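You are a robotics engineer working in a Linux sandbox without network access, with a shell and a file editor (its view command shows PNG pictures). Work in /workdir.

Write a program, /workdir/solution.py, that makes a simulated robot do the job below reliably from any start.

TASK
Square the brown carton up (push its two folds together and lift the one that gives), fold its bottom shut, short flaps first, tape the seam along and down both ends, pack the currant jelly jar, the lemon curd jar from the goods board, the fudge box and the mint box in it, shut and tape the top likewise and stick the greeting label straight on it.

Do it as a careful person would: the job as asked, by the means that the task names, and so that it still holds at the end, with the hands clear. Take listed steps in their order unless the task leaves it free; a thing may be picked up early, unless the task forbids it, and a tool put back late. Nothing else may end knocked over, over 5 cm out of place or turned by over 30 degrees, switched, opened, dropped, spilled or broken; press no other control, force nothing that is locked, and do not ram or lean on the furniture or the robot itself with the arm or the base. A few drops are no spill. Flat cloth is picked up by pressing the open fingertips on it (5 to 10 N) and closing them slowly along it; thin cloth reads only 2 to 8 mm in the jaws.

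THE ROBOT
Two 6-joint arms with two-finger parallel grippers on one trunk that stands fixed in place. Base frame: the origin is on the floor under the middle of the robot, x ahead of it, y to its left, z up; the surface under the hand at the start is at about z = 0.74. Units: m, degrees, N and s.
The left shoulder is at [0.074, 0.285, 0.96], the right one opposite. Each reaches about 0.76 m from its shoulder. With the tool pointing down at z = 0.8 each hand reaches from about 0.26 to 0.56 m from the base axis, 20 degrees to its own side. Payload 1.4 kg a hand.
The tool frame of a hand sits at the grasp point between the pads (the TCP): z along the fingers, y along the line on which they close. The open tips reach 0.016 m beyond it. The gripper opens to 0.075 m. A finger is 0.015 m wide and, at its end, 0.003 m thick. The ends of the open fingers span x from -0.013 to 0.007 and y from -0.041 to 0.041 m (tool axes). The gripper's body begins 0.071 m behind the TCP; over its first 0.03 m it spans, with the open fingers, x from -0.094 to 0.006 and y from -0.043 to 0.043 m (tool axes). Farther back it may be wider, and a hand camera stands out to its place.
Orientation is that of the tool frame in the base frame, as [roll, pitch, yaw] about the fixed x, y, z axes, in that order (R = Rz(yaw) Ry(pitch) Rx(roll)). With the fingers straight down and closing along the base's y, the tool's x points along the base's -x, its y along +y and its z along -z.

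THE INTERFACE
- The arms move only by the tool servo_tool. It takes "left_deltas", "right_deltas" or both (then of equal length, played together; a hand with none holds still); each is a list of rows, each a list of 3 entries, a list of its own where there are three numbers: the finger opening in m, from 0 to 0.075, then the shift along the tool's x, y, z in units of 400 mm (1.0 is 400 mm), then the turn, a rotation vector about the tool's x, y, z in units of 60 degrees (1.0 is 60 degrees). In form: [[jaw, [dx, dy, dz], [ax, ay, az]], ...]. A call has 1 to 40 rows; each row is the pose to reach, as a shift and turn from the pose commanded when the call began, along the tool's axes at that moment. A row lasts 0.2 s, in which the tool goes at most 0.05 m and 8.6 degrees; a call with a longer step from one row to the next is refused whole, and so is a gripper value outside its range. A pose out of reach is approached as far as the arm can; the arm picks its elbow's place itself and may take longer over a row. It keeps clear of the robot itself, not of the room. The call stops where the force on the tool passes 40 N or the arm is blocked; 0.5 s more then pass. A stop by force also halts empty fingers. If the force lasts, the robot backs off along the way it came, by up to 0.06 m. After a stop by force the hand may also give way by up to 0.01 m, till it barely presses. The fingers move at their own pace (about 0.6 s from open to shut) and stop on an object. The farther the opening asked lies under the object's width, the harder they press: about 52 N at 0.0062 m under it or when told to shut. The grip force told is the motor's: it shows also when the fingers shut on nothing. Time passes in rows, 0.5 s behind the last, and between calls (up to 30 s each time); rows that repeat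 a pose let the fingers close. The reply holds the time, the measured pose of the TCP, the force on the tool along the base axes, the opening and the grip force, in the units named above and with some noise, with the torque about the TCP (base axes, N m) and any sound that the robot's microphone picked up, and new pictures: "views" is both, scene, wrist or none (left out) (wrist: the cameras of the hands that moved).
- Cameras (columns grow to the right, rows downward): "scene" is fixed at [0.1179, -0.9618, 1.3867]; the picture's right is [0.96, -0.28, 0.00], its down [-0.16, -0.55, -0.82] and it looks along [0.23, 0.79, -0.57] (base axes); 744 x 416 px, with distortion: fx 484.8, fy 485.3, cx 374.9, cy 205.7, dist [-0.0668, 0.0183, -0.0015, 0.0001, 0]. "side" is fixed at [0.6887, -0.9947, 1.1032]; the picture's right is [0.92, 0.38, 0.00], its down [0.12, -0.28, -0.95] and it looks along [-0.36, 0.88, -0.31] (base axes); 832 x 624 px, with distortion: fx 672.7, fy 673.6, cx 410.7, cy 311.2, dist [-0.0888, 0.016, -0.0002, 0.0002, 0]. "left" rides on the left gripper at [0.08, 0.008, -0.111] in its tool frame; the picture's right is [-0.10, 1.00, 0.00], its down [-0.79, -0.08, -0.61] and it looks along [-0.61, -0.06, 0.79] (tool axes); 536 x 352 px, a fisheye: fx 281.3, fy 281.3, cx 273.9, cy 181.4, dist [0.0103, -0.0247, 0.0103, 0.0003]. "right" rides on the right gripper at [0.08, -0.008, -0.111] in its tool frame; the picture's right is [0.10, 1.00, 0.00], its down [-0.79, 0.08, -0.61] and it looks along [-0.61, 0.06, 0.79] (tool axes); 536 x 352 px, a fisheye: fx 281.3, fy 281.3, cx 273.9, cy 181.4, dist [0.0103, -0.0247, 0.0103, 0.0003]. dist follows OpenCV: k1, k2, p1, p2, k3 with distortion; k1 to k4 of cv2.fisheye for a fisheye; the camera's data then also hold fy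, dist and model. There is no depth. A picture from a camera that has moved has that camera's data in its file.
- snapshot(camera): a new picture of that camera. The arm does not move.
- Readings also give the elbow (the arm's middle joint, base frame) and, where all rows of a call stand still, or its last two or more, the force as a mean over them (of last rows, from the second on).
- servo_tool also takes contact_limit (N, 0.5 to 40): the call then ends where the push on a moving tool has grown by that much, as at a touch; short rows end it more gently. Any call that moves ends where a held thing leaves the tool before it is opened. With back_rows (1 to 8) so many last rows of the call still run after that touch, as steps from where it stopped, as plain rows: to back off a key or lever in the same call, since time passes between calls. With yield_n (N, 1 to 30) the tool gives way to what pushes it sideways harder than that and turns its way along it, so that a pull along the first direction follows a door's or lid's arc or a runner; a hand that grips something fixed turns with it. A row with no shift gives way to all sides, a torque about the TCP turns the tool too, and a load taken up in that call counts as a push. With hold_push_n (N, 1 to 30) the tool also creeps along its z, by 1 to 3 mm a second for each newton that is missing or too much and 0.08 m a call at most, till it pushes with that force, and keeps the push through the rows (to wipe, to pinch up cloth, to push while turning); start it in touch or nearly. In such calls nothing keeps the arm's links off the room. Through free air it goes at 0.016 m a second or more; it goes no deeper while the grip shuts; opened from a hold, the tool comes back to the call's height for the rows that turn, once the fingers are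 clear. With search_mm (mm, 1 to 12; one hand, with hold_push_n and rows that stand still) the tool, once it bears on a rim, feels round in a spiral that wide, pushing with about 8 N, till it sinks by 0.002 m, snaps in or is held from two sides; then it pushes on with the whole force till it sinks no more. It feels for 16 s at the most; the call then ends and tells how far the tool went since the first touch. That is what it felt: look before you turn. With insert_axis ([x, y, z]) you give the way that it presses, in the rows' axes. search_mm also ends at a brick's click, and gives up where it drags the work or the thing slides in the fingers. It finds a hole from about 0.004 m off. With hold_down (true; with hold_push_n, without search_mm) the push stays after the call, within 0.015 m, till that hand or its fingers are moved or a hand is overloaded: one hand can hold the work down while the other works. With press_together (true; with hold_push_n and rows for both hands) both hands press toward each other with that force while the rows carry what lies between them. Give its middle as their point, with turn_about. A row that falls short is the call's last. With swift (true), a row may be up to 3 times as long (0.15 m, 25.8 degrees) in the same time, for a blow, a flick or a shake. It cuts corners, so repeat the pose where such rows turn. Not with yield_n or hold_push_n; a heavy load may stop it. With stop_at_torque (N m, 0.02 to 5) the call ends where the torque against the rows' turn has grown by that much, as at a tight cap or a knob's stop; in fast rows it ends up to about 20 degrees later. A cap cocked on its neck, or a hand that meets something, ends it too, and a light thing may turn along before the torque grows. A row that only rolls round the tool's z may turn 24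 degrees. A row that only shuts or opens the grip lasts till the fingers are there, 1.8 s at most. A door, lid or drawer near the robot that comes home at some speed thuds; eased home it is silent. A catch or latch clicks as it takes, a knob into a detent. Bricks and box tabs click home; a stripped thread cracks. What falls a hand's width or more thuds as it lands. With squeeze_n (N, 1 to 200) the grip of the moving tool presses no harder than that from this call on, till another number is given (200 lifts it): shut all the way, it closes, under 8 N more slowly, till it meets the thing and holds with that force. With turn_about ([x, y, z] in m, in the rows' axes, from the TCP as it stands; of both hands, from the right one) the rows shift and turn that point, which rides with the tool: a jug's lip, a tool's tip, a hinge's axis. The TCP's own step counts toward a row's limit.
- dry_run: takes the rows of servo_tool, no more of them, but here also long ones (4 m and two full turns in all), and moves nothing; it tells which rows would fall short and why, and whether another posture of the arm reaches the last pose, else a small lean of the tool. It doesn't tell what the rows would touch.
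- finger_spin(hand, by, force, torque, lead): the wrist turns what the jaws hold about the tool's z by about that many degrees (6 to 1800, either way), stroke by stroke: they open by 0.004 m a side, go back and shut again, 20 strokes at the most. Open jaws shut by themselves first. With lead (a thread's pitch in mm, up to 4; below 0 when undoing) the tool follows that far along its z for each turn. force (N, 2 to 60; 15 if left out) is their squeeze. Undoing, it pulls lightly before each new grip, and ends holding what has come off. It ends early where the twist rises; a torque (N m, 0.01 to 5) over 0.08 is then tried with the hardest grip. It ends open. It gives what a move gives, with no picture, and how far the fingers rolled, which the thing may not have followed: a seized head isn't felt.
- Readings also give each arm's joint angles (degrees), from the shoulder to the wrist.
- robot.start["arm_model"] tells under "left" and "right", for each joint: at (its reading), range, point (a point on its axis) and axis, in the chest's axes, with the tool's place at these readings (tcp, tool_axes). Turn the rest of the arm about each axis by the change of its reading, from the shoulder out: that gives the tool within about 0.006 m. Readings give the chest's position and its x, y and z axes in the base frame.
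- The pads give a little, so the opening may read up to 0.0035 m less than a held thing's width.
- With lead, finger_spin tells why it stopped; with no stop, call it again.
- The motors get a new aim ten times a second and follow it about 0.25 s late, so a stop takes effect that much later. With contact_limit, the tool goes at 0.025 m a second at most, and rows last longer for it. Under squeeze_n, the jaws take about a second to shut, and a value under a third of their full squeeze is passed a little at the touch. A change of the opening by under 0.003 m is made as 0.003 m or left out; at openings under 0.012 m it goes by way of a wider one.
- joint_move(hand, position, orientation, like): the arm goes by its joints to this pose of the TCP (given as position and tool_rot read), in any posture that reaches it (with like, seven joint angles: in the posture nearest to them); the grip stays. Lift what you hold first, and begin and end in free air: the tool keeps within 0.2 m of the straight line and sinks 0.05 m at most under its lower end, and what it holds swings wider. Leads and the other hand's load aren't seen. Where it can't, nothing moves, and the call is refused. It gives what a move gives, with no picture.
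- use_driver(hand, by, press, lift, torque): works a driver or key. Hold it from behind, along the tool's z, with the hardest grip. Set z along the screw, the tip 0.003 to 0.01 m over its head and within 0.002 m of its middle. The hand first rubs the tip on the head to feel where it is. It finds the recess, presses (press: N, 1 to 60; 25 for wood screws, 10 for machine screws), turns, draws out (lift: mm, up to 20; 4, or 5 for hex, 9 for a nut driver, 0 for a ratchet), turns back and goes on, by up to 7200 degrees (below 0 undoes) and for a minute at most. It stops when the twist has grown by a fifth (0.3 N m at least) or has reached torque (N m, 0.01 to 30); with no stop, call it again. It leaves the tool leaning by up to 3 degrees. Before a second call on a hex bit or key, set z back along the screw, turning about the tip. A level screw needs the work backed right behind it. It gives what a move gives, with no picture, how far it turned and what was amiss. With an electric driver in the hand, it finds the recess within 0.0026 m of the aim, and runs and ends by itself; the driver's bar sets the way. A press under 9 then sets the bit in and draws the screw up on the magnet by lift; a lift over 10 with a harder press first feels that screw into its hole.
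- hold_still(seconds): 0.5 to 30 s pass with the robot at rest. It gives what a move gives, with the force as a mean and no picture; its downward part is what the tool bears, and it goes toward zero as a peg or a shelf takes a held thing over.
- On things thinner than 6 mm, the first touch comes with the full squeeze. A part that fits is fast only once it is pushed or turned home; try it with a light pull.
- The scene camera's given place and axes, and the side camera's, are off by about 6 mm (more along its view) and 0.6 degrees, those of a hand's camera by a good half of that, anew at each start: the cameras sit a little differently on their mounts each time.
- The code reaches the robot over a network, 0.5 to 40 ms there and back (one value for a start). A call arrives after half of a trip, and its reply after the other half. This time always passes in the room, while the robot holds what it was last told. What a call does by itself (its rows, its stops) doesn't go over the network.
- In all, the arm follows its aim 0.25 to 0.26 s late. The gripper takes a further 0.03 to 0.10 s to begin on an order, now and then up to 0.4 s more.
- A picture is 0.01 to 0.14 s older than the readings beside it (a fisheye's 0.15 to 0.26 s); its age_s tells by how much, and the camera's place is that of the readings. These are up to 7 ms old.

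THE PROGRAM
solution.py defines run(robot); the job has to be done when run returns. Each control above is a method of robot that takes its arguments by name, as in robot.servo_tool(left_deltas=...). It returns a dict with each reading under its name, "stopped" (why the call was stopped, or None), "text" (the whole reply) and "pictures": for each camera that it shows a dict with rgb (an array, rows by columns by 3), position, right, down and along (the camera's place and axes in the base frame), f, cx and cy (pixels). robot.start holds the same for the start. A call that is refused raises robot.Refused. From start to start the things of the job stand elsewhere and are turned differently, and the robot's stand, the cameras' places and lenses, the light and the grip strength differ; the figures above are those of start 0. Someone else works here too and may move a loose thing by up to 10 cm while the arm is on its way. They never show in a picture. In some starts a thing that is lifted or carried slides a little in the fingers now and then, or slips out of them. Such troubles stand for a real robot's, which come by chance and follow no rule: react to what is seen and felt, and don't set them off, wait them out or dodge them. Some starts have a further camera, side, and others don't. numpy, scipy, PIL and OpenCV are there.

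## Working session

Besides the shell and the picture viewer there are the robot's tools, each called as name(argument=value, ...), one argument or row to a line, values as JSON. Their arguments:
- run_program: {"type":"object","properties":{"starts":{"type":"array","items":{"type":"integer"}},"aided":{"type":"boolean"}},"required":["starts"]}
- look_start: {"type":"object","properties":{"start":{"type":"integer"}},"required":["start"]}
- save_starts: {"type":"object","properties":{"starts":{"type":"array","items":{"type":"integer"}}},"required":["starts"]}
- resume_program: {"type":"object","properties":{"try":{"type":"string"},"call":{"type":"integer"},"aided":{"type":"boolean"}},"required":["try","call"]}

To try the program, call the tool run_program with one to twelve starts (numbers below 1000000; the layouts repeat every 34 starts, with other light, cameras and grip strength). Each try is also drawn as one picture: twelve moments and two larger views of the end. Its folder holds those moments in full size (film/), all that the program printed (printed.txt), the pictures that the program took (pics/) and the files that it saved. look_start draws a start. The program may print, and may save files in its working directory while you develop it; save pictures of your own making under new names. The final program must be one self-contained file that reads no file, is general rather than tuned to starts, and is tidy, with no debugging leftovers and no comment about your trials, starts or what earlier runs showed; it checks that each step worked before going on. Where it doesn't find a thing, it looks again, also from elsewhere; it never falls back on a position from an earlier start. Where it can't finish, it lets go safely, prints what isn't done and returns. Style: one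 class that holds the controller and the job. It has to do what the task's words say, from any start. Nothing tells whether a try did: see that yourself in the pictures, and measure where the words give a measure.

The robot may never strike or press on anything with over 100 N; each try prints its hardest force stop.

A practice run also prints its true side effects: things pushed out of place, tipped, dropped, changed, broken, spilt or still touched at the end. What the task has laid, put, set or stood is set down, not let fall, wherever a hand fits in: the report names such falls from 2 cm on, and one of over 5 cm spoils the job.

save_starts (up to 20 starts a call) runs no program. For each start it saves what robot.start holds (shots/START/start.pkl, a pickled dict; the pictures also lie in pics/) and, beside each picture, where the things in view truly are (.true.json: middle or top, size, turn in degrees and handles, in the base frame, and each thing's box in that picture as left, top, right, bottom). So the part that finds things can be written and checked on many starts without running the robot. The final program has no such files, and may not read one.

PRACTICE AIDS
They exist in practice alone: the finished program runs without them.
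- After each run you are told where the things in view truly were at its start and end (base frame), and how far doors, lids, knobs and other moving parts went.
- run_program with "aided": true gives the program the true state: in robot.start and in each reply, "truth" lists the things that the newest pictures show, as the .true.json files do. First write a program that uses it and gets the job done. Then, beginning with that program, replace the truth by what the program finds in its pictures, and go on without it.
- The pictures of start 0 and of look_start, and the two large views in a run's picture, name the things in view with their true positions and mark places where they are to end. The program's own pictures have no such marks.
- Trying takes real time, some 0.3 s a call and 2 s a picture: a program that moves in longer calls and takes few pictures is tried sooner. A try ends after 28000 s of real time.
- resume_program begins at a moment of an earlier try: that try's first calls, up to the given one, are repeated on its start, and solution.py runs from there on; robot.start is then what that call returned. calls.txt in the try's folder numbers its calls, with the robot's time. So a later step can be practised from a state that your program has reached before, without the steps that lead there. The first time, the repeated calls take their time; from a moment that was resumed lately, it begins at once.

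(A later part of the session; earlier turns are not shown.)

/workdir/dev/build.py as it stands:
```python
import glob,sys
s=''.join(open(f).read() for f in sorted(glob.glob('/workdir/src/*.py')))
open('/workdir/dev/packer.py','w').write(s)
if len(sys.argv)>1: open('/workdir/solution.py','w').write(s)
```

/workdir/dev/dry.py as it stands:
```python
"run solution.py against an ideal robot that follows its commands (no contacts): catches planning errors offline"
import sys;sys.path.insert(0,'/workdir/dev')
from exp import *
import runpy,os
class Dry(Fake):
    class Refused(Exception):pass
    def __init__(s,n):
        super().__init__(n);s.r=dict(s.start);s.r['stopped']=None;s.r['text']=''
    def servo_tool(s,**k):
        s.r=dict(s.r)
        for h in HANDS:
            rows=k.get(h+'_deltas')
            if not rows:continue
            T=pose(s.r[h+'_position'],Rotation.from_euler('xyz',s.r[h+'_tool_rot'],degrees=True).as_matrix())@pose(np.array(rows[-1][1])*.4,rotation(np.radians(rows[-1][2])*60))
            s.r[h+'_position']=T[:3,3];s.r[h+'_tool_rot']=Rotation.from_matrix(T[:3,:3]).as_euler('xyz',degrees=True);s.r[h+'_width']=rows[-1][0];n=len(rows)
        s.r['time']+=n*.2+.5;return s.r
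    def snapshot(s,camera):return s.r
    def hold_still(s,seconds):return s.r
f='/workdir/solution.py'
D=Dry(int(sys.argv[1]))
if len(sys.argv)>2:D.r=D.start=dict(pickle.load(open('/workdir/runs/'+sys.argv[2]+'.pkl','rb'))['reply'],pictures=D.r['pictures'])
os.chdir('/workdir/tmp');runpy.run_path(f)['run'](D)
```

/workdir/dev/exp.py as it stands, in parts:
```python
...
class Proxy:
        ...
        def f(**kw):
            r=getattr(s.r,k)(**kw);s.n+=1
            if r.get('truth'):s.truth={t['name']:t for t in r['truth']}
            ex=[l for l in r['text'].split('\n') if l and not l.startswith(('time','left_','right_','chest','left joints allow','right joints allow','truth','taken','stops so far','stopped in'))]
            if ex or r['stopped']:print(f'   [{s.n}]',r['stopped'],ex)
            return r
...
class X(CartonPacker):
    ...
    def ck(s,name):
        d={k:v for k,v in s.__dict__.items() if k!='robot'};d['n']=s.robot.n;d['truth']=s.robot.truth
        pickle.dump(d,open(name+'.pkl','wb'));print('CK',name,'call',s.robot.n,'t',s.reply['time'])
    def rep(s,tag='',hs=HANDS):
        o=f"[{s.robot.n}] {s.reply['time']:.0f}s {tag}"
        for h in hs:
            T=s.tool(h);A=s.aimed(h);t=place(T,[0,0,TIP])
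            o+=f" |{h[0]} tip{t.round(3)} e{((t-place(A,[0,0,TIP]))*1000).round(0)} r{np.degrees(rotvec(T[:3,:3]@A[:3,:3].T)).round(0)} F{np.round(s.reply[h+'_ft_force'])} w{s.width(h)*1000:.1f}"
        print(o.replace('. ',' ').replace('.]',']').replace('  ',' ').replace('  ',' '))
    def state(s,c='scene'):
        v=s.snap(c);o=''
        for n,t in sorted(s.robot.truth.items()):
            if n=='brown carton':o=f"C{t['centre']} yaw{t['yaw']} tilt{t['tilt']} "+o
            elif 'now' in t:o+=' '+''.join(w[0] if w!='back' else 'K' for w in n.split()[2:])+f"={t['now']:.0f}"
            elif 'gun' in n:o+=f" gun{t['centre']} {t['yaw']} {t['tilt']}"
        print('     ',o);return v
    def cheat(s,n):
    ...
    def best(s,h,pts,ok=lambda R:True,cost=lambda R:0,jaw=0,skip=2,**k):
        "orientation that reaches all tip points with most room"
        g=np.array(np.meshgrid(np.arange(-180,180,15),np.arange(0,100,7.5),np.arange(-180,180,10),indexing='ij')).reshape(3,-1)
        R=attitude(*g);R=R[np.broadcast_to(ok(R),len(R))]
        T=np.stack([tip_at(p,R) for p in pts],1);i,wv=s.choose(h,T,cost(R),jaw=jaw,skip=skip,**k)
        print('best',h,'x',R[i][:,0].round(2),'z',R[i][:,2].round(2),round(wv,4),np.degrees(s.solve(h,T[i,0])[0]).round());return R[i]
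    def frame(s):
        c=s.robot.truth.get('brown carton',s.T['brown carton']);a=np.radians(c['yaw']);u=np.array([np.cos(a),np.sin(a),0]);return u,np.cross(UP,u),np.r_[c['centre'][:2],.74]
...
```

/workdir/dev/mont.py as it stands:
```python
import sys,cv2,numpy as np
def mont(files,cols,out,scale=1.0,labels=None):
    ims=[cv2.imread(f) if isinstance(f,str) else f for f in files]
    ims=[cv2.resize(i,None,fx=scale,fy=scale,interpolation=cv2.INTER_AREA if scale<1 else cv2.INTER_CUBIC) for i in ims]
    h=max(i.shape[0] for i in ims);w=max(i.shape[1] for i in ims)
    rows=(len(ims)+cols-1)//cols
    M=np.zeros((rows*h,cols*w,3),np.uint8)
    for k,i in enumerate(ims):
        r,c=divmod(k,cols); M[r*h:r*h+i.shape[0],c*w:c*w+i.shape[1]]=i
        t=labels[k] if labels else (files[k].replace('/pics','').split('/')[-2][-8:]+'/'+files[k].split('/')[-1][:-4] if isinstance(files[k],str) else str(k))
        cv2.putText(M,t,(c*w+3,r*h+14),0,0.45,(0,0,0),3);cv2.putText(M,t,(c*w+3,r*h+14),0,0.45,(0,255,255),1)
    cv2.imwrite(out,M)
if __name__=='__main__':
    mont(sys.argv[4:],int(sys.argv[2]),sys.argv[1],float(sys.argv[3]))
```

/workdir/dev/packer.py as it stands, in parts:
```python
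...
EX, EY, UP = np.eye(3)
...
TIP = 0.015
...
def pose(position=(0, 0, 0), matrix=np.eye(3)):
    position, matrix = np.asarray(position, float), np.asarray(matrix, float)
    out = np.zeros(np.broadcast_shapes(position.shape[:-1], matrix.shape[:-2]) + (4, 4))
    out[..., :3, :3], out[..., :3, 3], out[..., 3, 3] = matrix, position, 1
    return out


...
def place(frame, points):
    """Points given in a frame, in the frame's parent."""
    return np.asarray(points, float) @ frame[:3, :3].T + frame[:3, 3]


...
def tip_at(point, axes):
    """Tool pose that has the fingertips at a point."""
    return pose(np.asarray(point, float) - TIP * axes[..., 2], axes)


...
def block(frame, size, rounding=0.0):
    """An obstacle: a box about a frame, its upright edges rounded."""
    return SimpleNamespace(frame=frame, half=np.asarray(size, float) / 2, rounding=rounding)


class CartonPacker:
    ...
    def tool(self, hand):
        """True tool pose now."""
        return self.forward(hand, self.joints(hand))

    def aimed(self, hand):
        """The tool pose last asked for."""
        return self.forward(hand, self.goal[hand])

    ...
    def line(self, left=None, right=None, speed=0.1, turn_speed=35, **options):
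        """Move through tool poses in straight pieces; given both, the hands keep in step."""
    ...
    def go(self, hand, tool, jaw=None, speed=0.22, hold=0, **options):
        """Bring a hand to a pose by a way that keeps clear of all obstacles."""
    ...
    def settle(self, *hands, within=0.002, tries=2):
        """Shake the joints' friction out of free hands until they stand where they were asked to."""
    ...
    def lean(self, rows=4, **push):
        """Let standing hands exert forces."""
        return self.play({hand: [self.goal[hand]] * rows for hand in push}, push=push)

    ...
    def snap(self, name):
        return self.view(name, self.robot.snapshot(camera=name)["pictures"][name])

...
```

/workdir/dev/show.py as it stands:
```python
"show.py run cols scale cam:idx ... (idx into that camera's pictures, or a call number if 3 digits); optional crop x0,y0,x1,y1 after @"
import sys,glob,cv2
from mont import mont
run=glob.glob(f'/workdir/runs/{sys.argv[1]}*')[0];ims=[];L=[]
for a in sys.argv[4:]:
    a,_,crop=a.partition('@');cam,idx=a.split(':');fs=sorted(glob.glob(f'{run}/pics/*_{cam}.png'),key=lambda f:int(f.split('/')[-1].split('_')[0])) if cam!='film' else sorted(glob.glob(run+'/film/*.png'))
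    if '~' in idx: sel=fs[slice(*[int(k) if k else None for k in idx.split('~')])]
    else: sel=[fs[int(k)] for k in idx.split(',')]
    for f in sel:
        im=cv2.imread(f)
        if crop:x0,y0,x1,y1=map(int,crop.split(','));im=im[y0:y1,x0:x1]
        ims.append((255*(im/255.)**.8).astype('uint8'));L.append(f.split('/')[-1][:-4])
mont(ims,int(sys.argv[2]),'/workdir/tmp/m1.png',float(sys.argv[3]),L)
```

View /workdir/tmp/m1.png

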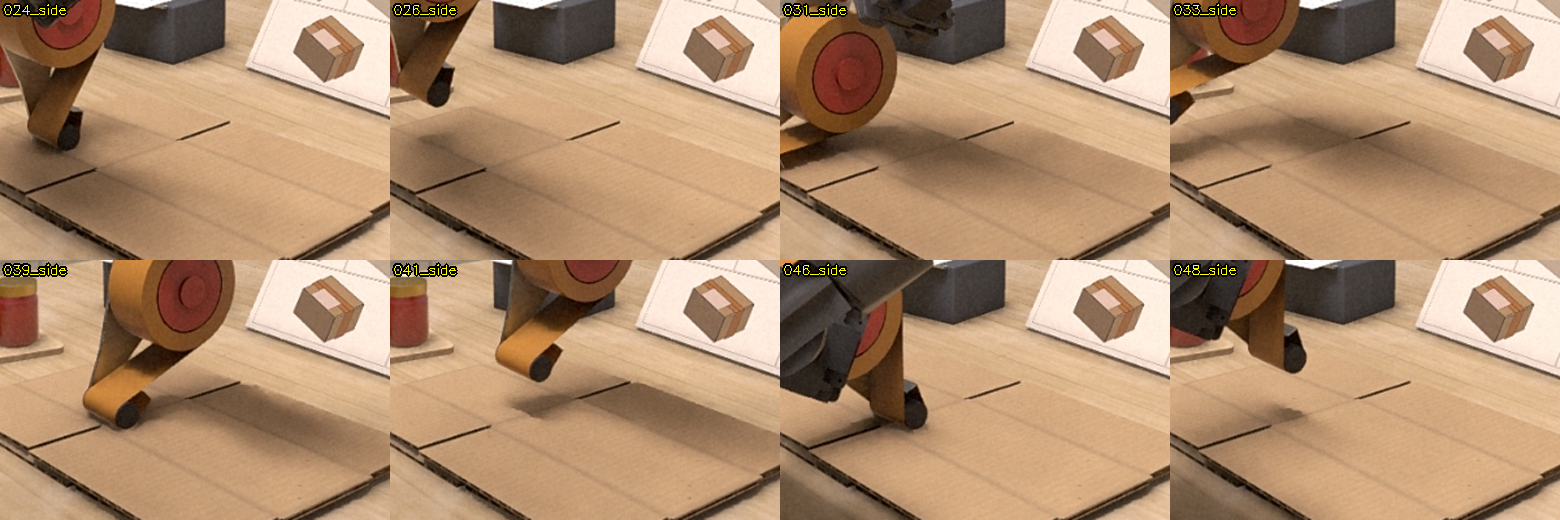

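```bash
cd /workdir
cat >> dev/exp.py <<'E'
    def low(s,R,jaw):
        "tool point of the lower finger's inner tip edge"
        return np.array([0,-np.sign(R[2,1])*jaw/2,TIP])
    def at(s,p,R,pt): return pose(p-R@pt,R)
E
cat > solution.py <<'E'
import sys;sys.path.insert(0,'/workdir/dev')
from exp import *
def run(robot):
    b=X(robot);b.cheat(3)
    u,w,C=b.frame();E=C+.075*u-.125*w;J=.026
    R=b.best('right',[E+.02*UP-.02*w,E+.02*UP+.02*w],lambda R:(abs(R[:,2,0])<.02)&(abs(R[:,2,2]+.68)<.08)&(R[:,:,2]@w>.6),jaw=J,skip=14,enough=.015)
    pt=b.low(R,J);F=lambda d,z,R=R:b.at(E+d*w+z*UP,R,pt)
    tip=lambda:((place(b.tool('right'),pt)-E)@np.array([u,w,UP]).T*1e3).round(1)
    b.go('right',F(-.025,.03),J)
    b.line(right=F(-.025,.002),speed=.04,push={'right':[0*UP,0*UP,-3*UP]},hold=2);print('table',tip());dz=tip()[2]/1e3-.0021
    b.line(right=F(-.025,.0073+dz),speed=.03,push={'right':0*UP});b.settle('right',within=0,tries=1);print(tip())
    z=.0073+dz
    for d in(-.015,-.008,0,.007):
        b.line(right=F(d,z),speed=.02,hold=1);t=tip();print(d,t,(.0073+dz)*1e3);z-=.7*(t[2]/1e3-.0073-dz)
    b.state('right');b.ck('in')
    far=C+.125*w
    for a in(5,15,30,40):
        p=far-.243*(np.cos(np.radians(a))*w-np.sin(np.radians(a))*UP)+.075*u+(z+.002)*UP
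        b.line(right=b.at(p,R,pt),speed=.05,hold=1);print(a,tip());b.state('side')
    b.snap('right');b.ck('tilted')
E
python3 dev/dry.py 3 2>&1| grep -v "^ *$" | tail -18
```

```text
best right x [-0.26 -0.97 -0.  ] z [ 0.68 -0.18 -0.71] 0.015 [ 41.  24. 161. -34. 125. -44.]
table [  1.5 -34.8  -6.4]
[  0.1 -25.1  -1.2]
-0.015 [ -0.2 -14.3  -2.9] -1.2000000000000006
-0.008 [-0.1 -7.3 -1.6] -1.2000000000000006
0 [ 0.   0.5 -1.6] -1.2000000000000006
0.007 [ 0.1  7.5 -1.4] -1.2000000000000006
CK in call 9 t 12.000000000000002
5 [-1.3 10.6 26. ]
15 [-1.3 18.1 68.4]
30 [ -0.7  41.7 127.7]
40 [ -0.3  65.5 162.7]
CK tilted call 18 t 18.800000000000004
```

run_program(
  starts=[3],
  aided=true,
)

```text
start 3: the program ran to its end; ended at 20 s after 18 calls; force stops 1, the hardest at 40 N; side effects: none; picture: runs/023_start3/film.png
truly, at the start (base frame, m): brown carton middle [0.469, -0.156, 0.742], turned -86.0 degrees; currant jelly jar middle [0.5, 0.061, 0.784], turned 170.0 degrees; brown carton inside top [0.425, -0.159, 0.818], turned -86.0 degrees; lemon curd jar middle [0.411, 0.077, 0.784], turned 170.0 degrees; fudge box middle [0.516, 0.155, 0.769], turned 170.0 degrees; mint box middle [0.427, 0.17, 0.769], turned 170.0 degrees; greeting label middle [0.71, 0.081, 0.815], turned -79.0 degrees; brown carton left bottom flap middle [0.382, -0.132, 0.748], turned to 0.0 degrees (shut 90.0, open 0.0); brown carton front bottom flap middle [0.38, -0.162, 0.742], turned to 0.0 degrees (shut 90.0, open 0.0); brown carton left wall middle [0.467, -0.126, 0.748], turned to 2.0 degrees (shut 90.0, open 0.0); brown carton back bottom flap middle [0.391, -0.312, 0.751], turned to 0.0 degrees (shut 90.0, open 0.0); brown carton right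 bottom flap middle [0.397, -0.341, 0.744], turned to -0.0 degrees (shut 90.0, open 0.0); brown carton left top flap middle [0.552, -0.12, 0.748], turned to 0.0 degrees (shut 90.0, open 0.0); goods board middle [0.463, 0.115, 0.744], turned 170.0 degrees; brown carton back wall middle [0.479, -0.305, 0.751], turned to 178.0 degrees (shut 90.0, open 0.0); brown carton front top flap middle [0.558, -0.15, 0.742], turned to 0.0 degrees (shut 90.0, open 0.0)
truly, at the end (base frame, m): brown carton middle [0.48, -0.155, 0.742], turned -86.0 degrees; currant jelly jar middle [0.5, 0.061, 0.784], turned 170.0 degrees; brown carton inside top [0.436, -0.158, 0.819], turned -86.0 degrees; lemon curd jar middle [0.411, 0.077, 0.784], turned 170.0 degrees; fudge box middle [0.516, 0.155, 0.769], turned 170.0 degrees; mint box middle [0.427, 0.17, 0.769], turned 170.0 degrees; greeting label middle [0.71, 0.081, 0.815], turned -79.0 degrees; brown carton back bottom flap middle [0.401, -0.311, 0.751], turned to -0.3 degrees (shut 90.0, open 0.0); brown carton front bottom flap middle [0.392, -0.161, 0.742], turned to -0.1 degrees (shut 90.0, open 0.0); brown carton back wall middle [0.49, -0.305, 0.751], turned to 178.0 degrees (shut 90.0, open 0.0); brown carton left bottom flap middle [0.393, -0.131, 0.748], turned to 0.1 degrees (shut 90.0, open 0.0); brown carton right bottom flap middle [0.407, -0.341, 0.744], turned to -0.1 degrees (shut 90.0, open 0.0); brown carton left wall middle [0.478, -0.125, 0.748], turned to 2.0 degrees (shut 90.0, open 0.0); brown carton right wall middle [0.492, -0.335, 0.744], turned to 2.0 degrees (shut 90.0, open 0.0); brown carton back top flap middle [0.579, -0.299, 0.751], turned to 0.0 degrees (shut 90.0, open 0.0); brown carton front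 top flap middle [0.569, -0.15, 0.742], turned to 0.3 degrees (shut 90.0, open 0.0)
truly, parts that move: brown carton left bottom flap turns from 90 (shut) to 0 (open) degrees: 0 at the start, 0 to 0.1 on the way, 0.1 at the end; brown carton front bottom flap turns from 90 (shut) to 0 (open) degrees: 0 at the start, -0.1 to 0 on the way, -0.1 at the end; brown carton left wall turns from 90 (shut) to 0 (open) degrees: 2 at the start, 2 to 2 on the way, 2 at the end; brown carton back bottom flap turns from 90 (shut) to 0 (open) degrees: 0 at the start, -0.3 to 0.2 on the way, -0.3 at the end; brown carton right bottom flap turns from 90 (shut) to 0 (open) degrees: -0 at the start, -0.1 to -0 on the way, -0.1 at the end; brown carton left top flap turns from 90 (shut) to 0 (open) degrees: 0 at the start, 0 to 0 on the way, 0 at the end; brown carton back wall turns from 90 (shut) to 0 (open) degrees: 178 at the start, 178 to 178 on the way, 178 at the end; brown carton front top flap turns from 90 (shut) to 0 (open) degrees: 0 at the start, 0 to 0.3 on the way, 0.3 at the end
best right x [-0.26 -0.97 -0.  ] z [ 0.68 -0.18 -0.71] 0.015 [ 41.  24. 161. -34. 125. -44.]
   [2] stopped in row 5 (right hand): the force on the tool passed its limit at 40 N (the readings are from after the stop); the commanded pose is now the measured one []
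table [  1.9 -30.8   2.8]
[ -0.7 -25.    8. ]
-0.015 [  0.6 -14.4   7.2] 8.0
-0.008 [ 1.4 -8.5  7.7] 8.0
0 [ 0.  -0.8  7.1] 8.0
0.007 [0.9 5.6 7.7] 8.0
      C[0.479, -0.156, 0.742] yaw-86.0 tilt0  Kbf=-0 Ktf=0 Kw=178 fbf=0 ftf=0 lbf=0 lw=2 rbf=-0 rw=2
CK in call 9 t 12.5
5 [ 1.   6.7 31.5]
      C[0.48, -0.155, 0.742] yaw-86.0 tilt0  Kbf=-0 Ktf=0 Kw=178 fbf=-0 ftf=0 lbf=0 lw=2 rbf=-0 rw=2
15 [ 1.1 15.1 73.8]
      C[0.48, -0.155, 0.742] yaw-86.0 tilt0  Kbf=-0 Ktf=0 Kw=178 fbf=-0 ftf=0 lbf=0 lw=2 rbf=-0 rw=2
30 [  1.   38.6 132.5]
      C[0.48, -0.155, 0.742] yaw-86.0 tilt0  Kbf=-0 Ktf=0 Kw=178 fbf=-0 ftf=0 lbf=0 lw=2 rbf=-0 rw=2
40 [  1.2  63.4 166.8]
      C[0.48, -0.155, 0.742] yaw-86.0 tilt0  Kbf=-0 Ktf=0 Kw=178 fbf=-0 ftf=0 lbf=0 lw=2 rbf=-0 rw=2
CK tilted call 18 t 19.7
```

```bash
cd /workdir/dev && python3 show.py 023 3 1 right:1,2 side:-4~@100,150,636,502
```

```text
(no output)
```

View /workdir/tmp/m1.png

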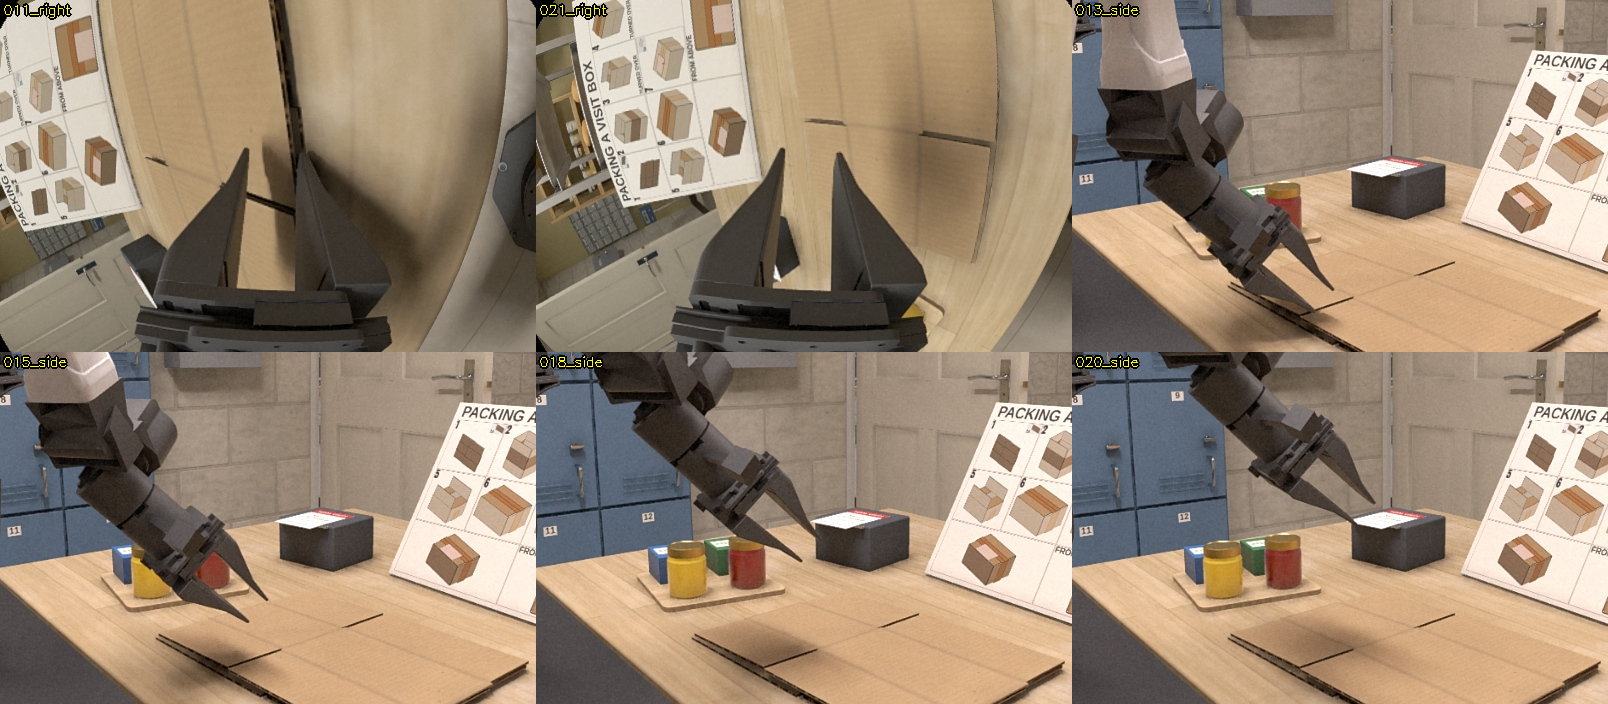

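```bash
cd /workdir/dev && python3 show.py 023 2 6 right:1@250,90,350,200 && cp ../tmp/m1.png ../tmp/m2.png && python3 show.py 017 2 6 right:1@225,100,325,210 && python3 -c "
import cv2,numpy as np
cv2.imwrite('../tmp/m1.png',np.hstack([cv2.imread('../tmp/m2.png')[:,:600],cv2.imread('../tmp/m1.png')[:,:600]]))"
```

```text
(no output)
```

View /workdir/tmp/m1.png

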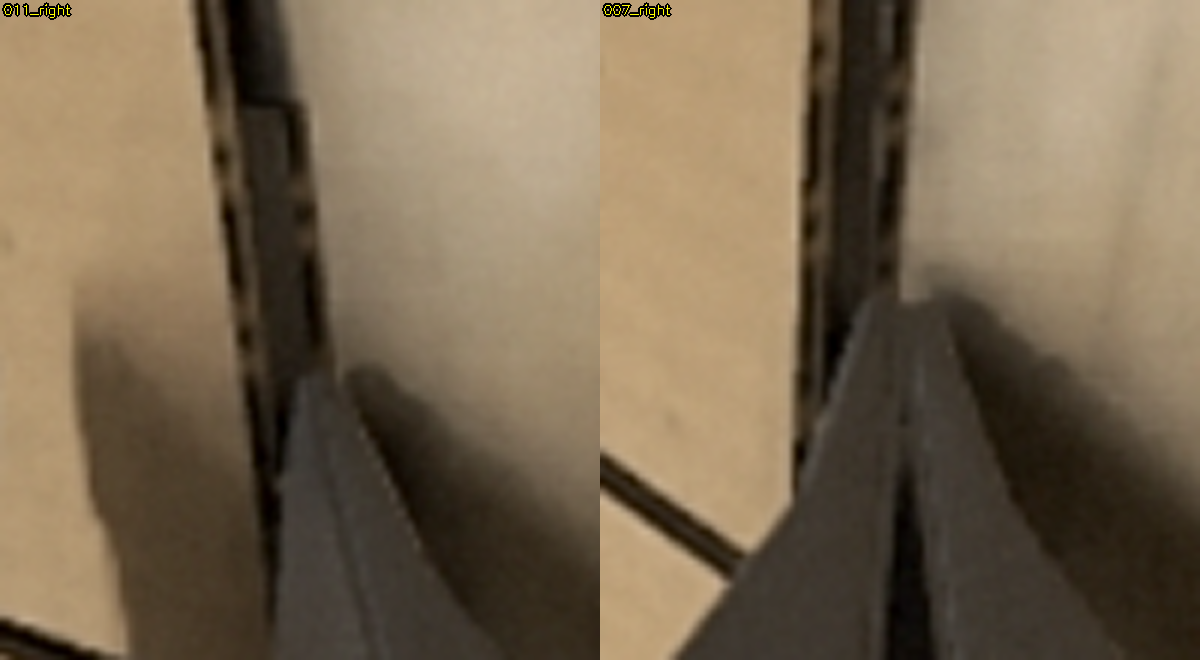

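```bash
cd /workdir
cat > solution.py <<'E'
import sys;sys.path.insert(0,'/workdir/dev')
from exp import *
def run(robot):
    b=X(robot);b.cheat(3)
    u,w,C=b.frame();E=C+.125*u-.128*w;J=.026
    R=b.best('right',[E+.02*UP-.02*w,E+.02*UP+.02*w],lambda R:(abs(R[:,2,0])<.02)&(abs(R[:,2,2]+.66)<.06)&(R[:,:,2]@w>.6),jaw=J,skip=14,enough=.015)
    pt=b.low(R,J);F=lambda d,z,R=R:b.at(E+d*w+z*UP,R,pt)
    tip=lambda:((place(b.tool('right'),pt)-E)@np.array([u,w,UP]).T*1e3).round(1)
    b.go('right',F(-.02,.02),J)
    b.line(right=F(-.015,.001),speed=.015,hold=1);print('table',tip())
    b.line(right=F(.014,.002),speed=.02,hold=1);print(tip())
    b.state('right');b.ck('in')
    u,w,C=b.frame();far=C+.128*w
    for a in(3,10,25,40):
        p=far-.247*(np.cos(np.radians(a))*w-np.sin(np.radians(a))*UP)+.125*u+.003*UP
        b.line(right=b.at(p,R,pt),speed=.05,hold=1);print(a,tip());b.state('side')
    b.snap('right');b.ck('tilted')
E
python3 dev/dry.py 3 2>&1| grep -v "^ *$" | head -4
```

```text
best right x [-0.5   0.87 -0.  ] z [ 0.61  0.35 -0.71] 0.015 [-29.  24. 160. -30.  53.  40.]
table [  0.5 -12.5   0.5]
[-0.1 14.4  0.1]
CK in call 4 t 7.1000000000000005
```

run_program(
  starts=[3],
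  aided=true,
)

```text
start 3: the program ran to its end; ended at 15 s after 13 calls; force stops 1, the hardest at 45 N; side effects: none; picture: runs/024_start3/film.png
truly, at the start (base frame, m): brown carton middle [0.469, -0.156, 0.742], turned -86.0 degrees; currant jelly jar middle [0.5, 0.061, 0.784], turned 170.0 degrees; brown carton inside top [0.425, -0.159, 0.818], turned -86.0 degrees; lemon curd jar middle [0.411, 0.077, 0.784], turned 170.0 degrees; fudge box middle [0.516, 0.155, 0.769], turned 170.0 degrees; mint box middle [0.427, 0.17, 0.769], turned 170.0 degrees; greeting label middle [0.71, 0.081, 0.815], turned -79.0 degrees; brown carton left bottom flap middle [0.382, -0.132, 0.748], turned to 0.0 degrees (shut 90.0, open 0.0); brown carton front bottom flap middle [0.38, -0.162, 0.742], turned to 0.0 degrees (shut 90.0, open 0.0); brown carton left wall middle [0.467, -0.126, 0.748], turned to 2.0 degrees (shut 90.0, open 0.0); brown carton back bottom flap middle [0.391, -0.312, 0.751], turned to 0.0 degrees (shut 90.0, open 0.0); brown carton right bottom flap middle [0.397, -0.341, 0.744], turned to -0.0 degrees (shut 90.0, open 0.0); brown carton left top flap middle [0.552, -0.12, 0.748], turned to 0.0 degrees (shut 90.0, open 0.0); goods board middle [0.463, 0.115, 0.744], turned 170.0 degrees; brown carton back wall middle [0.479, -0.305, 0.751], turned to 178.0 degrees (shut 90.0, open 0.0); brown carton front top flap middle [0.558, -0.15, 0.742], turned to 0.0 degrees (shut 90.0, open 0.0)
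truly, at the end (base frame, m): brown carton middle [0.479, -0.155, 0.742], turned -84.0 degrees; currant jelly jar middle [0.5, 0.061, 0.784], turned 170.0 degrees; brown carton inside top [0.435, -0.159, 0.818], turned -84.0 degrees; lemon curd jar middle [0.411, 0.077, 0.784], turned 170.0 degrees; fudge box middle [0.516, 0.155, 0.769], turned 170.0 degrees; mint box middle [0.427, 0.17, 0.769], turned 170.0 degrees; greeting label middle [0.71, 0.081, 0.815], turned -79.0 degrees; brown carton back bottom flap middle [0.406, -0.313, 0.751], turned to -0.3 degrees (shut 90.0, open 0.0); brown carton right bottom flap middle [0.412, -0.343, 0.744], turned to -0.1 degrees (shut 90.0, open 0.0); brown carton back wall middle [0.494, -0.304, 0.751], turned to 178.0 degrees (shut 90.0, open 0.0); brown carton right wall middle [0.497, -0.334, 0.744], turned to 2.0 degrees (shut 90.0, open 0.0); brown carton front bottom flap middle [0.391, -0.164, 0.742], turned to -0.0 degrees (shut 90.0, open 0.0); brown carton left bottom flap middle [0.392, -0.134, 0.748], turned to 0.1 degrees (shut 90.0, open 0.0); brown carton back top flap middle [0.582, -0.295, 0.751], turned to 0.0 degrees (shut 90.0, open 0.0); brown carton left wall middle [0.476, -0.125, 0.748], turned to 2.0 degrees (shut 90.0, open 0.0); brown carton right top flap middle [0.582, -0.326, 0.744], turned to 0.1 degrees (shut 90.0, open 0.0)
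truly, parts that move: brown carton left bottom flap turns from 90 (shut) to 0 (open) degrees: 0 at the start, 0 to 0.1 on the way, 0.1 at the end; brown carton front bottom flap turns from 90 (shut) to 0 (open) degrees: 0 at the start, 0 to 0 on the way, -0 at the end; brown carton left wall turns from 90 (shut) to 0 (open) degrees: 2 at the start, 2 to 2 on the way, 2 at the end; brown carton back bottom flap turns from 90 (shut) to 0 (open) degrees: 0 at the start, -0.3 to 0 on the way, -0.3 at the end; brown carton right bottom flap turns from 90 (shut) to 0 (open) degrees: -0 at the start, -0.1 to -0 on the way, -0.1 at the end; brown carton left top flap turns from 90 (shut) to 0 (open) degrees: 0 at the start, 0 to 0 on the way, 0 at the end; brown carton back wall turns from 90 (shut) to 0 (open) degrees: 178 at the start, 178 to 178 on the way, 178 at the end; brown carton front top flap turns from 90 (shut) to 0 (open) degrees: 0 at the start, 0 to 0 on the way, 0 at the end
best right x [-0.5   0.87 -0.  ] z [ 0.61  0.35 -0.71] 0.015 [-29.  24. 160. -30.  53.  40.]
table [ -0.8 -15.5   2.8]
   [3] stopped in row 9 (right hand): the force on the tool passed its limit at 45 N (the readings are from after the stop); the commanded pose is now the measured one []
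[ -4.  -14.    4.2]
      C[0.469, -0.156, 0.742] yaw-86.0 tilt0  Kbf=0 Ktf=0 Kw=178 fbf=0 lbf=0 lw=2 rbf=-0 rtf=-0 rw=2
CK in call 4 t 7.5
3 [ 1.  10.  13.9]
      C[0.478, -0.155, 0.744] yaw-84.0 tilt1  Kbf=-0 Ktf=0 Kw=178 fbf=0 lbf=0 lw=2 rbf=-0 rtf=0 rw=2
10 [ 0.8 14.1 44.2]
      C[0.479, -0.155, 0.742] yaw-84.0 tilt0  Kbf=-0 Ktf=0 Kw=178 fbf=-0 lbf=0 lw=2 rbf=-0 rtf=0 rw=2
25 [ -0.4  32.5 106. ]
      C[0.479, -0.155, 0.742] yaw-84.0 tilt0  Kbf=-0 Ktf=0 Kw=178 fbf=-0 lbf=0 lw=2 rbf=-0 rtf=0 rw=2
40 [ -0.5  67.2 160.1]
      C[0.479, -0.155, 0.742] yaw-84.0 tilt0  Kbf=-0 Ktf=0 Kw=178 fbf=-0 lbf=0 lw=2 rbf=-0 rtf=0 rw=2
CK tilted call 13 t 14.9
```

```bash
cd /workdir/dev && python3 show.py 024 4 .75 right:1,2 side:-3,-1@100,150,636,502
```

```text
(no output)
```

View /workdir/tmp/m1.png

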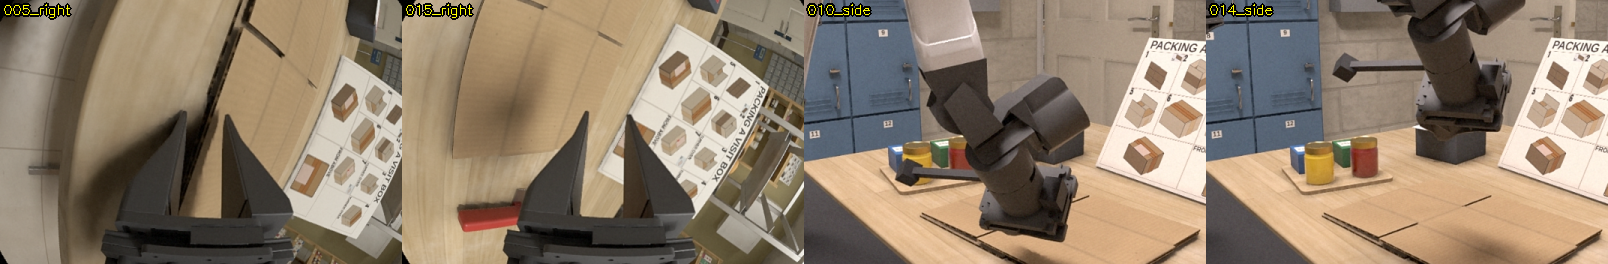

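```bash
cd /workdir
cat > solution.py <<'E'
import sys;sys.path.insert(0,'/workdir/dev')
from exp import *
def run(robot):
    b=X(robot);b.cheat(3)
    u,w,C=b.frame();M=np.array([u,w,UP]);W=lambda *p:C+np.array(p)@M
    b.obstacles['c']=block(pose(W(-.02,.005,.08),M.T),[.25,.25,.15])
    up=-.01
    RL=b.best('left',[W(up,-.128,.008)],lambda R:(R[:,:,2]@w>.5)&(abs(R[:,:,0]@w)<.1)&(R[:,2,2]<-.6),skip=14,enough=.012,other=False)
    del b.obstacles['c']
    sy=np.sign(RL[:,1]@w);pt=np.array([.006 if RL[2,0]<0 else -.005,sy*.003,TIP]);b.bearing['left']=pt
    L=lambda d,z:b.at(W(up,d,z),RL,pt);tip=lambda:((place(b.tool('left'),pt)-C)@M.T*1e3).round(1)
    b.go('left',L(-.145,.025),0);b.line(L(-.14,.009),speed=.03);b.settle('left',within=0,tries=1);print(tip())
    arc=lambda a:W(.105+.15*np.cos(np.radians(a)),-.11,.0015+.15*np.sin(np.radians(a)))
    RR=b.best('right',[arc(a) for a in(2,45,90,115)],lambda R:(R[:,:,2]@u<-.1)&(R[:,:,2]@u>-.45)&(abs(R[:,:,0]@u)<.1),skip=14,enough=.02)
    b.line(L(-.119,.009),speed=.02,hold=1);print(tip());b.state('left')
    b.line(L(-.119,.005),speed=.02,push={'left':-3*UP});b.lean(left=-12*UP);print(tip());b.state('left')
    u,w,C=b.frame();M=np.array([u,w,UP])
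    b.go('right',tip_at(arc(2)+.015*u+.02*UP,RR),0);b.line(right=tip_at(arc(2)+.012*u,RR),speed=.04);b.settle('right');b.rep()
    b.line(right=tip_at(arc(2),RR),speed=.02);b.lean(left=-12*UP+7*u,right=-7*u);b.rep();b.ck('touch')
    for a in(10,20,35,55,75,90):
        c,s=np.cos(np.radians(a)),np.sin(np.radians(a));f=-(7-4*a/90)*(c*u+s*UP)+(min(a/20,1)*3+c)*(c*UP-s*u)
        b.line([b.aimed('left')],[tip_at(arc(a),RR)],speed=.05,push={'right':f,'left':-12*UP-(f@u)*u},hold=1);b.rep(a);b.state('side');b.ck(f'a{a}')
E
python3 dev/dry.py 3 2>&1| grep -v "^ *$" | cut -c1-150| grep -v CK
```

```text
best left x [-0.15  0.83 -0.54] z [ 0.61 -0.35 -0.71] 0.012 [ 65.  53.  91.  -4. 114. -13.]
Traceback (most recent call last):
  File "/workdir/dev/dry.py", line 22, in <module>
    os.chdir('/workdir/tmp');runpy.run_path(f)['run'](D)
                             ~~~~~~~~~~~~~~~~~~~~~~~~^^^
  File "/workdir/solution.py", line 12, in run
    b.go('left',L(-.145,.025),0);b.line(L(-.14,.009),speed=.03);b.settle('left',within=0,tries=1);print(tip())
    ~~~~^^^^^^^^^^^^^^^^^^^^^^^^
  File "/workdir/dev/packer.py", line 451, in go
    corners = self.route(hand, target, jaw=widest, **options)
  File "/workdir/dev/packer.py", line 339, in route
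    raise Unfinished(f"the {hand} arm has no clear way")
packer.Unfinished: the left arm has no clear way
```

```bash
cd /workdir && python3 - <<'E'
s=open('solution.py').read()
s=s.replace("    b.go('left',L(-.145","    b.go('right',tip_at(W(.27,-.11,.1),DOWN),0);b.go('left',L(-.145")
open('solution.py','w').write(s)
E
python3 dev/dry.py 3 2>&1| grep -v "^ *$" | cut -c1-150| grep -v CK | head -4
```

```text
best left x [-0.15  0.83 -0.54] z [ 0.61 -0.35 -0.71] 0.012 [ 65.  53.  91.  -4. 114. -13.]
[  -9.8 -140.     9.1]
best right x [-0.84 -0.13 -0.53] z [ 0.43  0.43 -0.79] 0.02 [-36.  34. 121.  19.  54. -49.]
[  -9.9 -117.9    6.7]
```

run_program(
  starts=[3],
  aided=true,
)

```text
start 3: the program ran to its end; ended at 30 s after 25 calls; force stops 0; side effects: visit carton right bottom is still touched; visit carton front bottom is still touched; picture: runs/025_start3/film.png
truly, at the start (base frame, m): brown carton middle [0.469, -0.156, 0.742], turned -86.0 degrees; currant jelly jar middle [0.5, 0.061, 0.784], turned 170.0 degrees; brown carton inside top [0.425, -0.159, 0.818], turned -86.0 degrees; lemon curd jar middle [0.411, 0.077, 0.784], turned 170.0 degrees; fudge box middle [0.516, 0.155, 0.769], turned 170.0 degrees; mint box middle [0.427, 0.17, 0.769], turned 170.0 degrees; greeting label middle [0.71, 0.081, 0.815], turned -79.0 degrees; brown carton left bottom flap middle [0.382, -0.132, 0.748], turned to 0.0 degrees (shut 90.0, open 0.0); brown carton front bottom flap middle [0.38, -0.162, 0.742], turned to 0.0 degrees (shut 90.0, open 0.0); brown carton left wall middle [0.467, -0.126, 0.748], turned to 2.0 degrees (shut 90.0, open 0.0); brown carton back bottom flap middle [0.391, -0.312, 0.751], turned to 0.0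 degrees (shut 90.0, open 0.0); brown carton right bottom flap middle [0.397, -0.341, 0.744], turned to -0.0 degrees (shut 90.0, open 0.0); brown carton left top flap middle [0.552, -0.12, 0.748], turned to 0.0 degrees (shut 90.0, open 0.0); goods board middle [0.463, 0.115, 0.744], turned 170.0 degrees; brown carton back wall middle [0.479, -0.305, 0.751], turned to 178.0 degrees (shut 90.0, open 0.0); brown carton front top flap middle [0.558, -0.15, 0.742], turned to 0.0 degrees (shut 90.0, open 0.0)
truly, at the end (base frame, m): brown carton middle [0.474, -0.156, 0.742], turned -87.0 degrees; currant jelly jar middle [0.5, 0.061, 0.784], turned 170.0 degrees; brown carton inside top [0.429, -0.158, 0.819], turned -87.0 degrees; lemon curd jar middle [0.411, 0.077, 0.784], turned 170.0 degrees; fudge box middle [0.516, 0.155, 0.769], turned 170.0 degrees; mint box middle [0.427, 0.17, 0.769], turned 170.0 degrees; greeting label middle [0.71, 0.081, 0.815], turned -79.0 degrees; brown carton front bottom flap middle [0.385, -0.161, 0.742], turned to 0.4 degrees (shut 90.0, open 0.0); brown carton right bottom flap middle [0.394, -0.261, 0.818], turned to 5.5 degrees (shut 90.0, open 0.0); brown carton back bottom flap middle [0.384, -0.156, 0.896], turned to -0.9 degrees (shut 90.0, open 0.0); brown carton left bottom flap middle [0.383, -0.051, 0.818], turned to 0.2 degrees (shut 90.0, open 0.0); brown carton right wall middle [0.479, -0.26, 0.819], turned to 91.9 degrees (shut 90.0, open 0.0); brown carton back wall middle [0.472, -0.151, 0.896], turned to 88.1 degrees (shut 90.0, open 0.0); brown carton left wall middle [0.467, -0.047, 0.819], turned to 91.9 degrees (shut 90.0, open 0.0); brown carton right top flap middle [0.564, -0.255, 0.82], turned to -0.0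 degrees (shut 90.0, open 0.0); brown carton front top flap middle [0.563, -0.151, 0.743], turned to 0.0 degrees (shut 90.0, open 0.0)
truly, parts that move: brown carton left bottom flap turns from 90 (shut) to 0 (open) degrees: 0 at the start, 0 to 0.2 on the way, 0.2 at the end; brown carton front bottom flap turns from 90 (shut) to 0 (open) degrees: 0 at the start, -0.1 to 1.8 on the way, 0.4 at the end; brown carton left wall turns from 90 (shut) to 0 (open) degrees: 2 at the start, 2 to 91.9 on the way, 91.9 at the end; brown carton back bottom flap turns from 90 (shut) to 0 (open) degrees: 0 at the start, -0.9 to 0 on the way, -0.9 at the end; brown carton right bottom flap turns from 90 (shut) to 0 (open) degrees: -0 at the start, -0 to 5.7 on the way, 5.5 at the end; brown carton left top flap turns from 90 (shut) to 0 (open) degrees: 0 at the start, 0 to 0 on the way, 0 at the end; brown carton back wall turns from 90 (shut) to 0 (open) degrees: 178 at the start, 88.1 to 178 on the way, 88.1 at the end; brown carton front top flap turns from 90 (shut) to 0 (open) degrees: 0 at the start, 0 to 0 on the way, 0 at the end
best left x [-0.15  0.83 -0.54] z [ 0.61 -0.35 -0.71] 0.012 [ 65.  53.  91.  -4. 114. -13.]
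[ -10.7 -140.5    8.4]
best right x [-0.84 -0.13 -0.53] z [ 0.43  0.43 -0.79] 0.02 [-36.  34. 121.  19.  54. -49.]
[ -10.5 -121.2    9.4]
      C[0.473, -0.156, 0.742] yaw-87.0 tilt0  Kbf=0 Kw=178 fbf=0 ftf=0 lbf=0 ltf=0 lw=2 rbf=-0 rw=2
[ -10.  -119.2   10. ]
      C[0.474, -0.156, 0.742] yaw-87.0 tilt0  Kbf=0 Kw=178 fbf=-0 ftf=0 lbf=0 ltf=0 lw=2 rbf=-0 rw=2
[11] 18s |l tip[ 0.348 -0.161 0.752] e[-0 -0 5] r[ 1 -0 -0] F[-2 2 15] w0.0 |r tip[ 0.377 -0.428 0.747] e[-1 -0 0] r[-0 -0 -0] F[ 1 -1 1] w0.0
[13] 20s |l tip[ 0.344 -0.161 0.75 ] e[-4 -0 4] r[ 1 0 -0] F[-3 9 15] w0.0 |r tip[ 0.374 -0.418 0.744] e[-3 -1 -3] r[-0 1 -0] F[ 2 -8 -2] w0.0
CK touch call 13 t 20.1
[14] 22s 10 |l tip[ 0.344 -0.161 0.75 ] e[-4 -1 4] r[ 1 0 -0] F[-3 7 15] w0.0 |r tip[ 0.374 -0.415 0.765] e[-3 -1 -3] r[-0 1 -0] F[ 0 -7 -2] w0.0
      C[0.474, -0.156, 0.742] yaw-87.0 tilt0  Kbf=-0 Kw=170 fbf=-0 lbf=0 ltf=0 lw=10 rbf=1 rtf=-0 rw=10
CK a10 call 15 t 21.5
[16] 23s 20 |l tip[ 0.344 -0.161 0.75 ] e[-4 -1 3] r[ 1 0 -0] F[-3 9 15] w0.0 |r tip[ 0.374 -0.408 0.792] e[-3 -1 -1] r[-0 1 -0] F[ 0 -7 -2] w0.0
      C[0.474, -0.156, 0.742] yaw-87.0 tilt0  Kbf=-1 Kw=160 fbf=-0 lbf=0 ltf=0 lw=20 rbf=2 rtf=-0 rw=20
CK a20 call 17 t 22.9
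[18] 25s 35 |l tip[ 0.344 -0.161 0.75 ] e[-4 -1 4] r[ 1 0 -0] F[-2 7 15] w0.0 |r tip[ 0.373 -0.388 0.829] e[-3 1 2] r[ 0 0 -1] F[ 2 -7 1] w0.0
      C[0.474, -0.156, 0.742] yaw-87.0 tilt0  Kbf=-1 Kw=143 fbf=0 ftf=0 lbf=0 lw=37 rbf=3 rtf=-0 rw=37
CK a35 call 19 t 24.6
[20] 27s 55 |l tip[ 0.344 -0.162 0.751] e[-4 -1 4] r[ 1 0 -1] F[-3 8 15] w0.0 |r tip[ 0.368 -0.341 0.864] e[-7 11 -1] r[3 2 0] F[ 3 -6 1] w0.0
      C[0.474, -0.156, 0.743] yaw-87.0 tilt2  Kbf=-1 Kw=120 fbf=2 ftf=0 lbf=0 lw=60 rbf=6 rtf=-0 rw=60
CK a55 call 21 t 26.6
[22] 29s 75 |l tip[ 0.345 -0.162 0.751] e[-3 -1 4] r[ 1 -0 -1] F[-2 5 15] w0.0 |r tip[ 0.362 -0.297 0.88 ] e[-10 9 -7] r[2 2 0] F[ 4 -3 1] w0.0
      C[0.474, -0.156, 0.743] yaw-87.0 tilt1  Kbf=-1 Kw=101 fbf=1 ftf=0 lbf=0 lw=79 rbf=6 rtf=-0 rw=79
CK a75 call 23 t 28.6
[24] 30s 90 |l tip[ 0.345 -0.162 0.751] e[-3 -1 4] r[ 1 -0 -1] F[-3 5 15] w0.0 |r tip[ 0.36 -0.264 0.883] e[-10 3 -8] r[ 0 2 -0] F[ 2 -3 -0] w0.0
      C[0.474, -0.156, 0.742] yaw-87.0 tilt0  Kbf=-1 Kw=88 fbf=0 ftf=0 lbf=0 lw=92 rbf=6 rtf=-0 rw=92
CK a90 call 25 t 30.2
```

```bash
cd /workdir/dev && python3 show.py 025 4 .75 left:1,2 side:-6~@100,150,636,502
```

```text
(no output)
```

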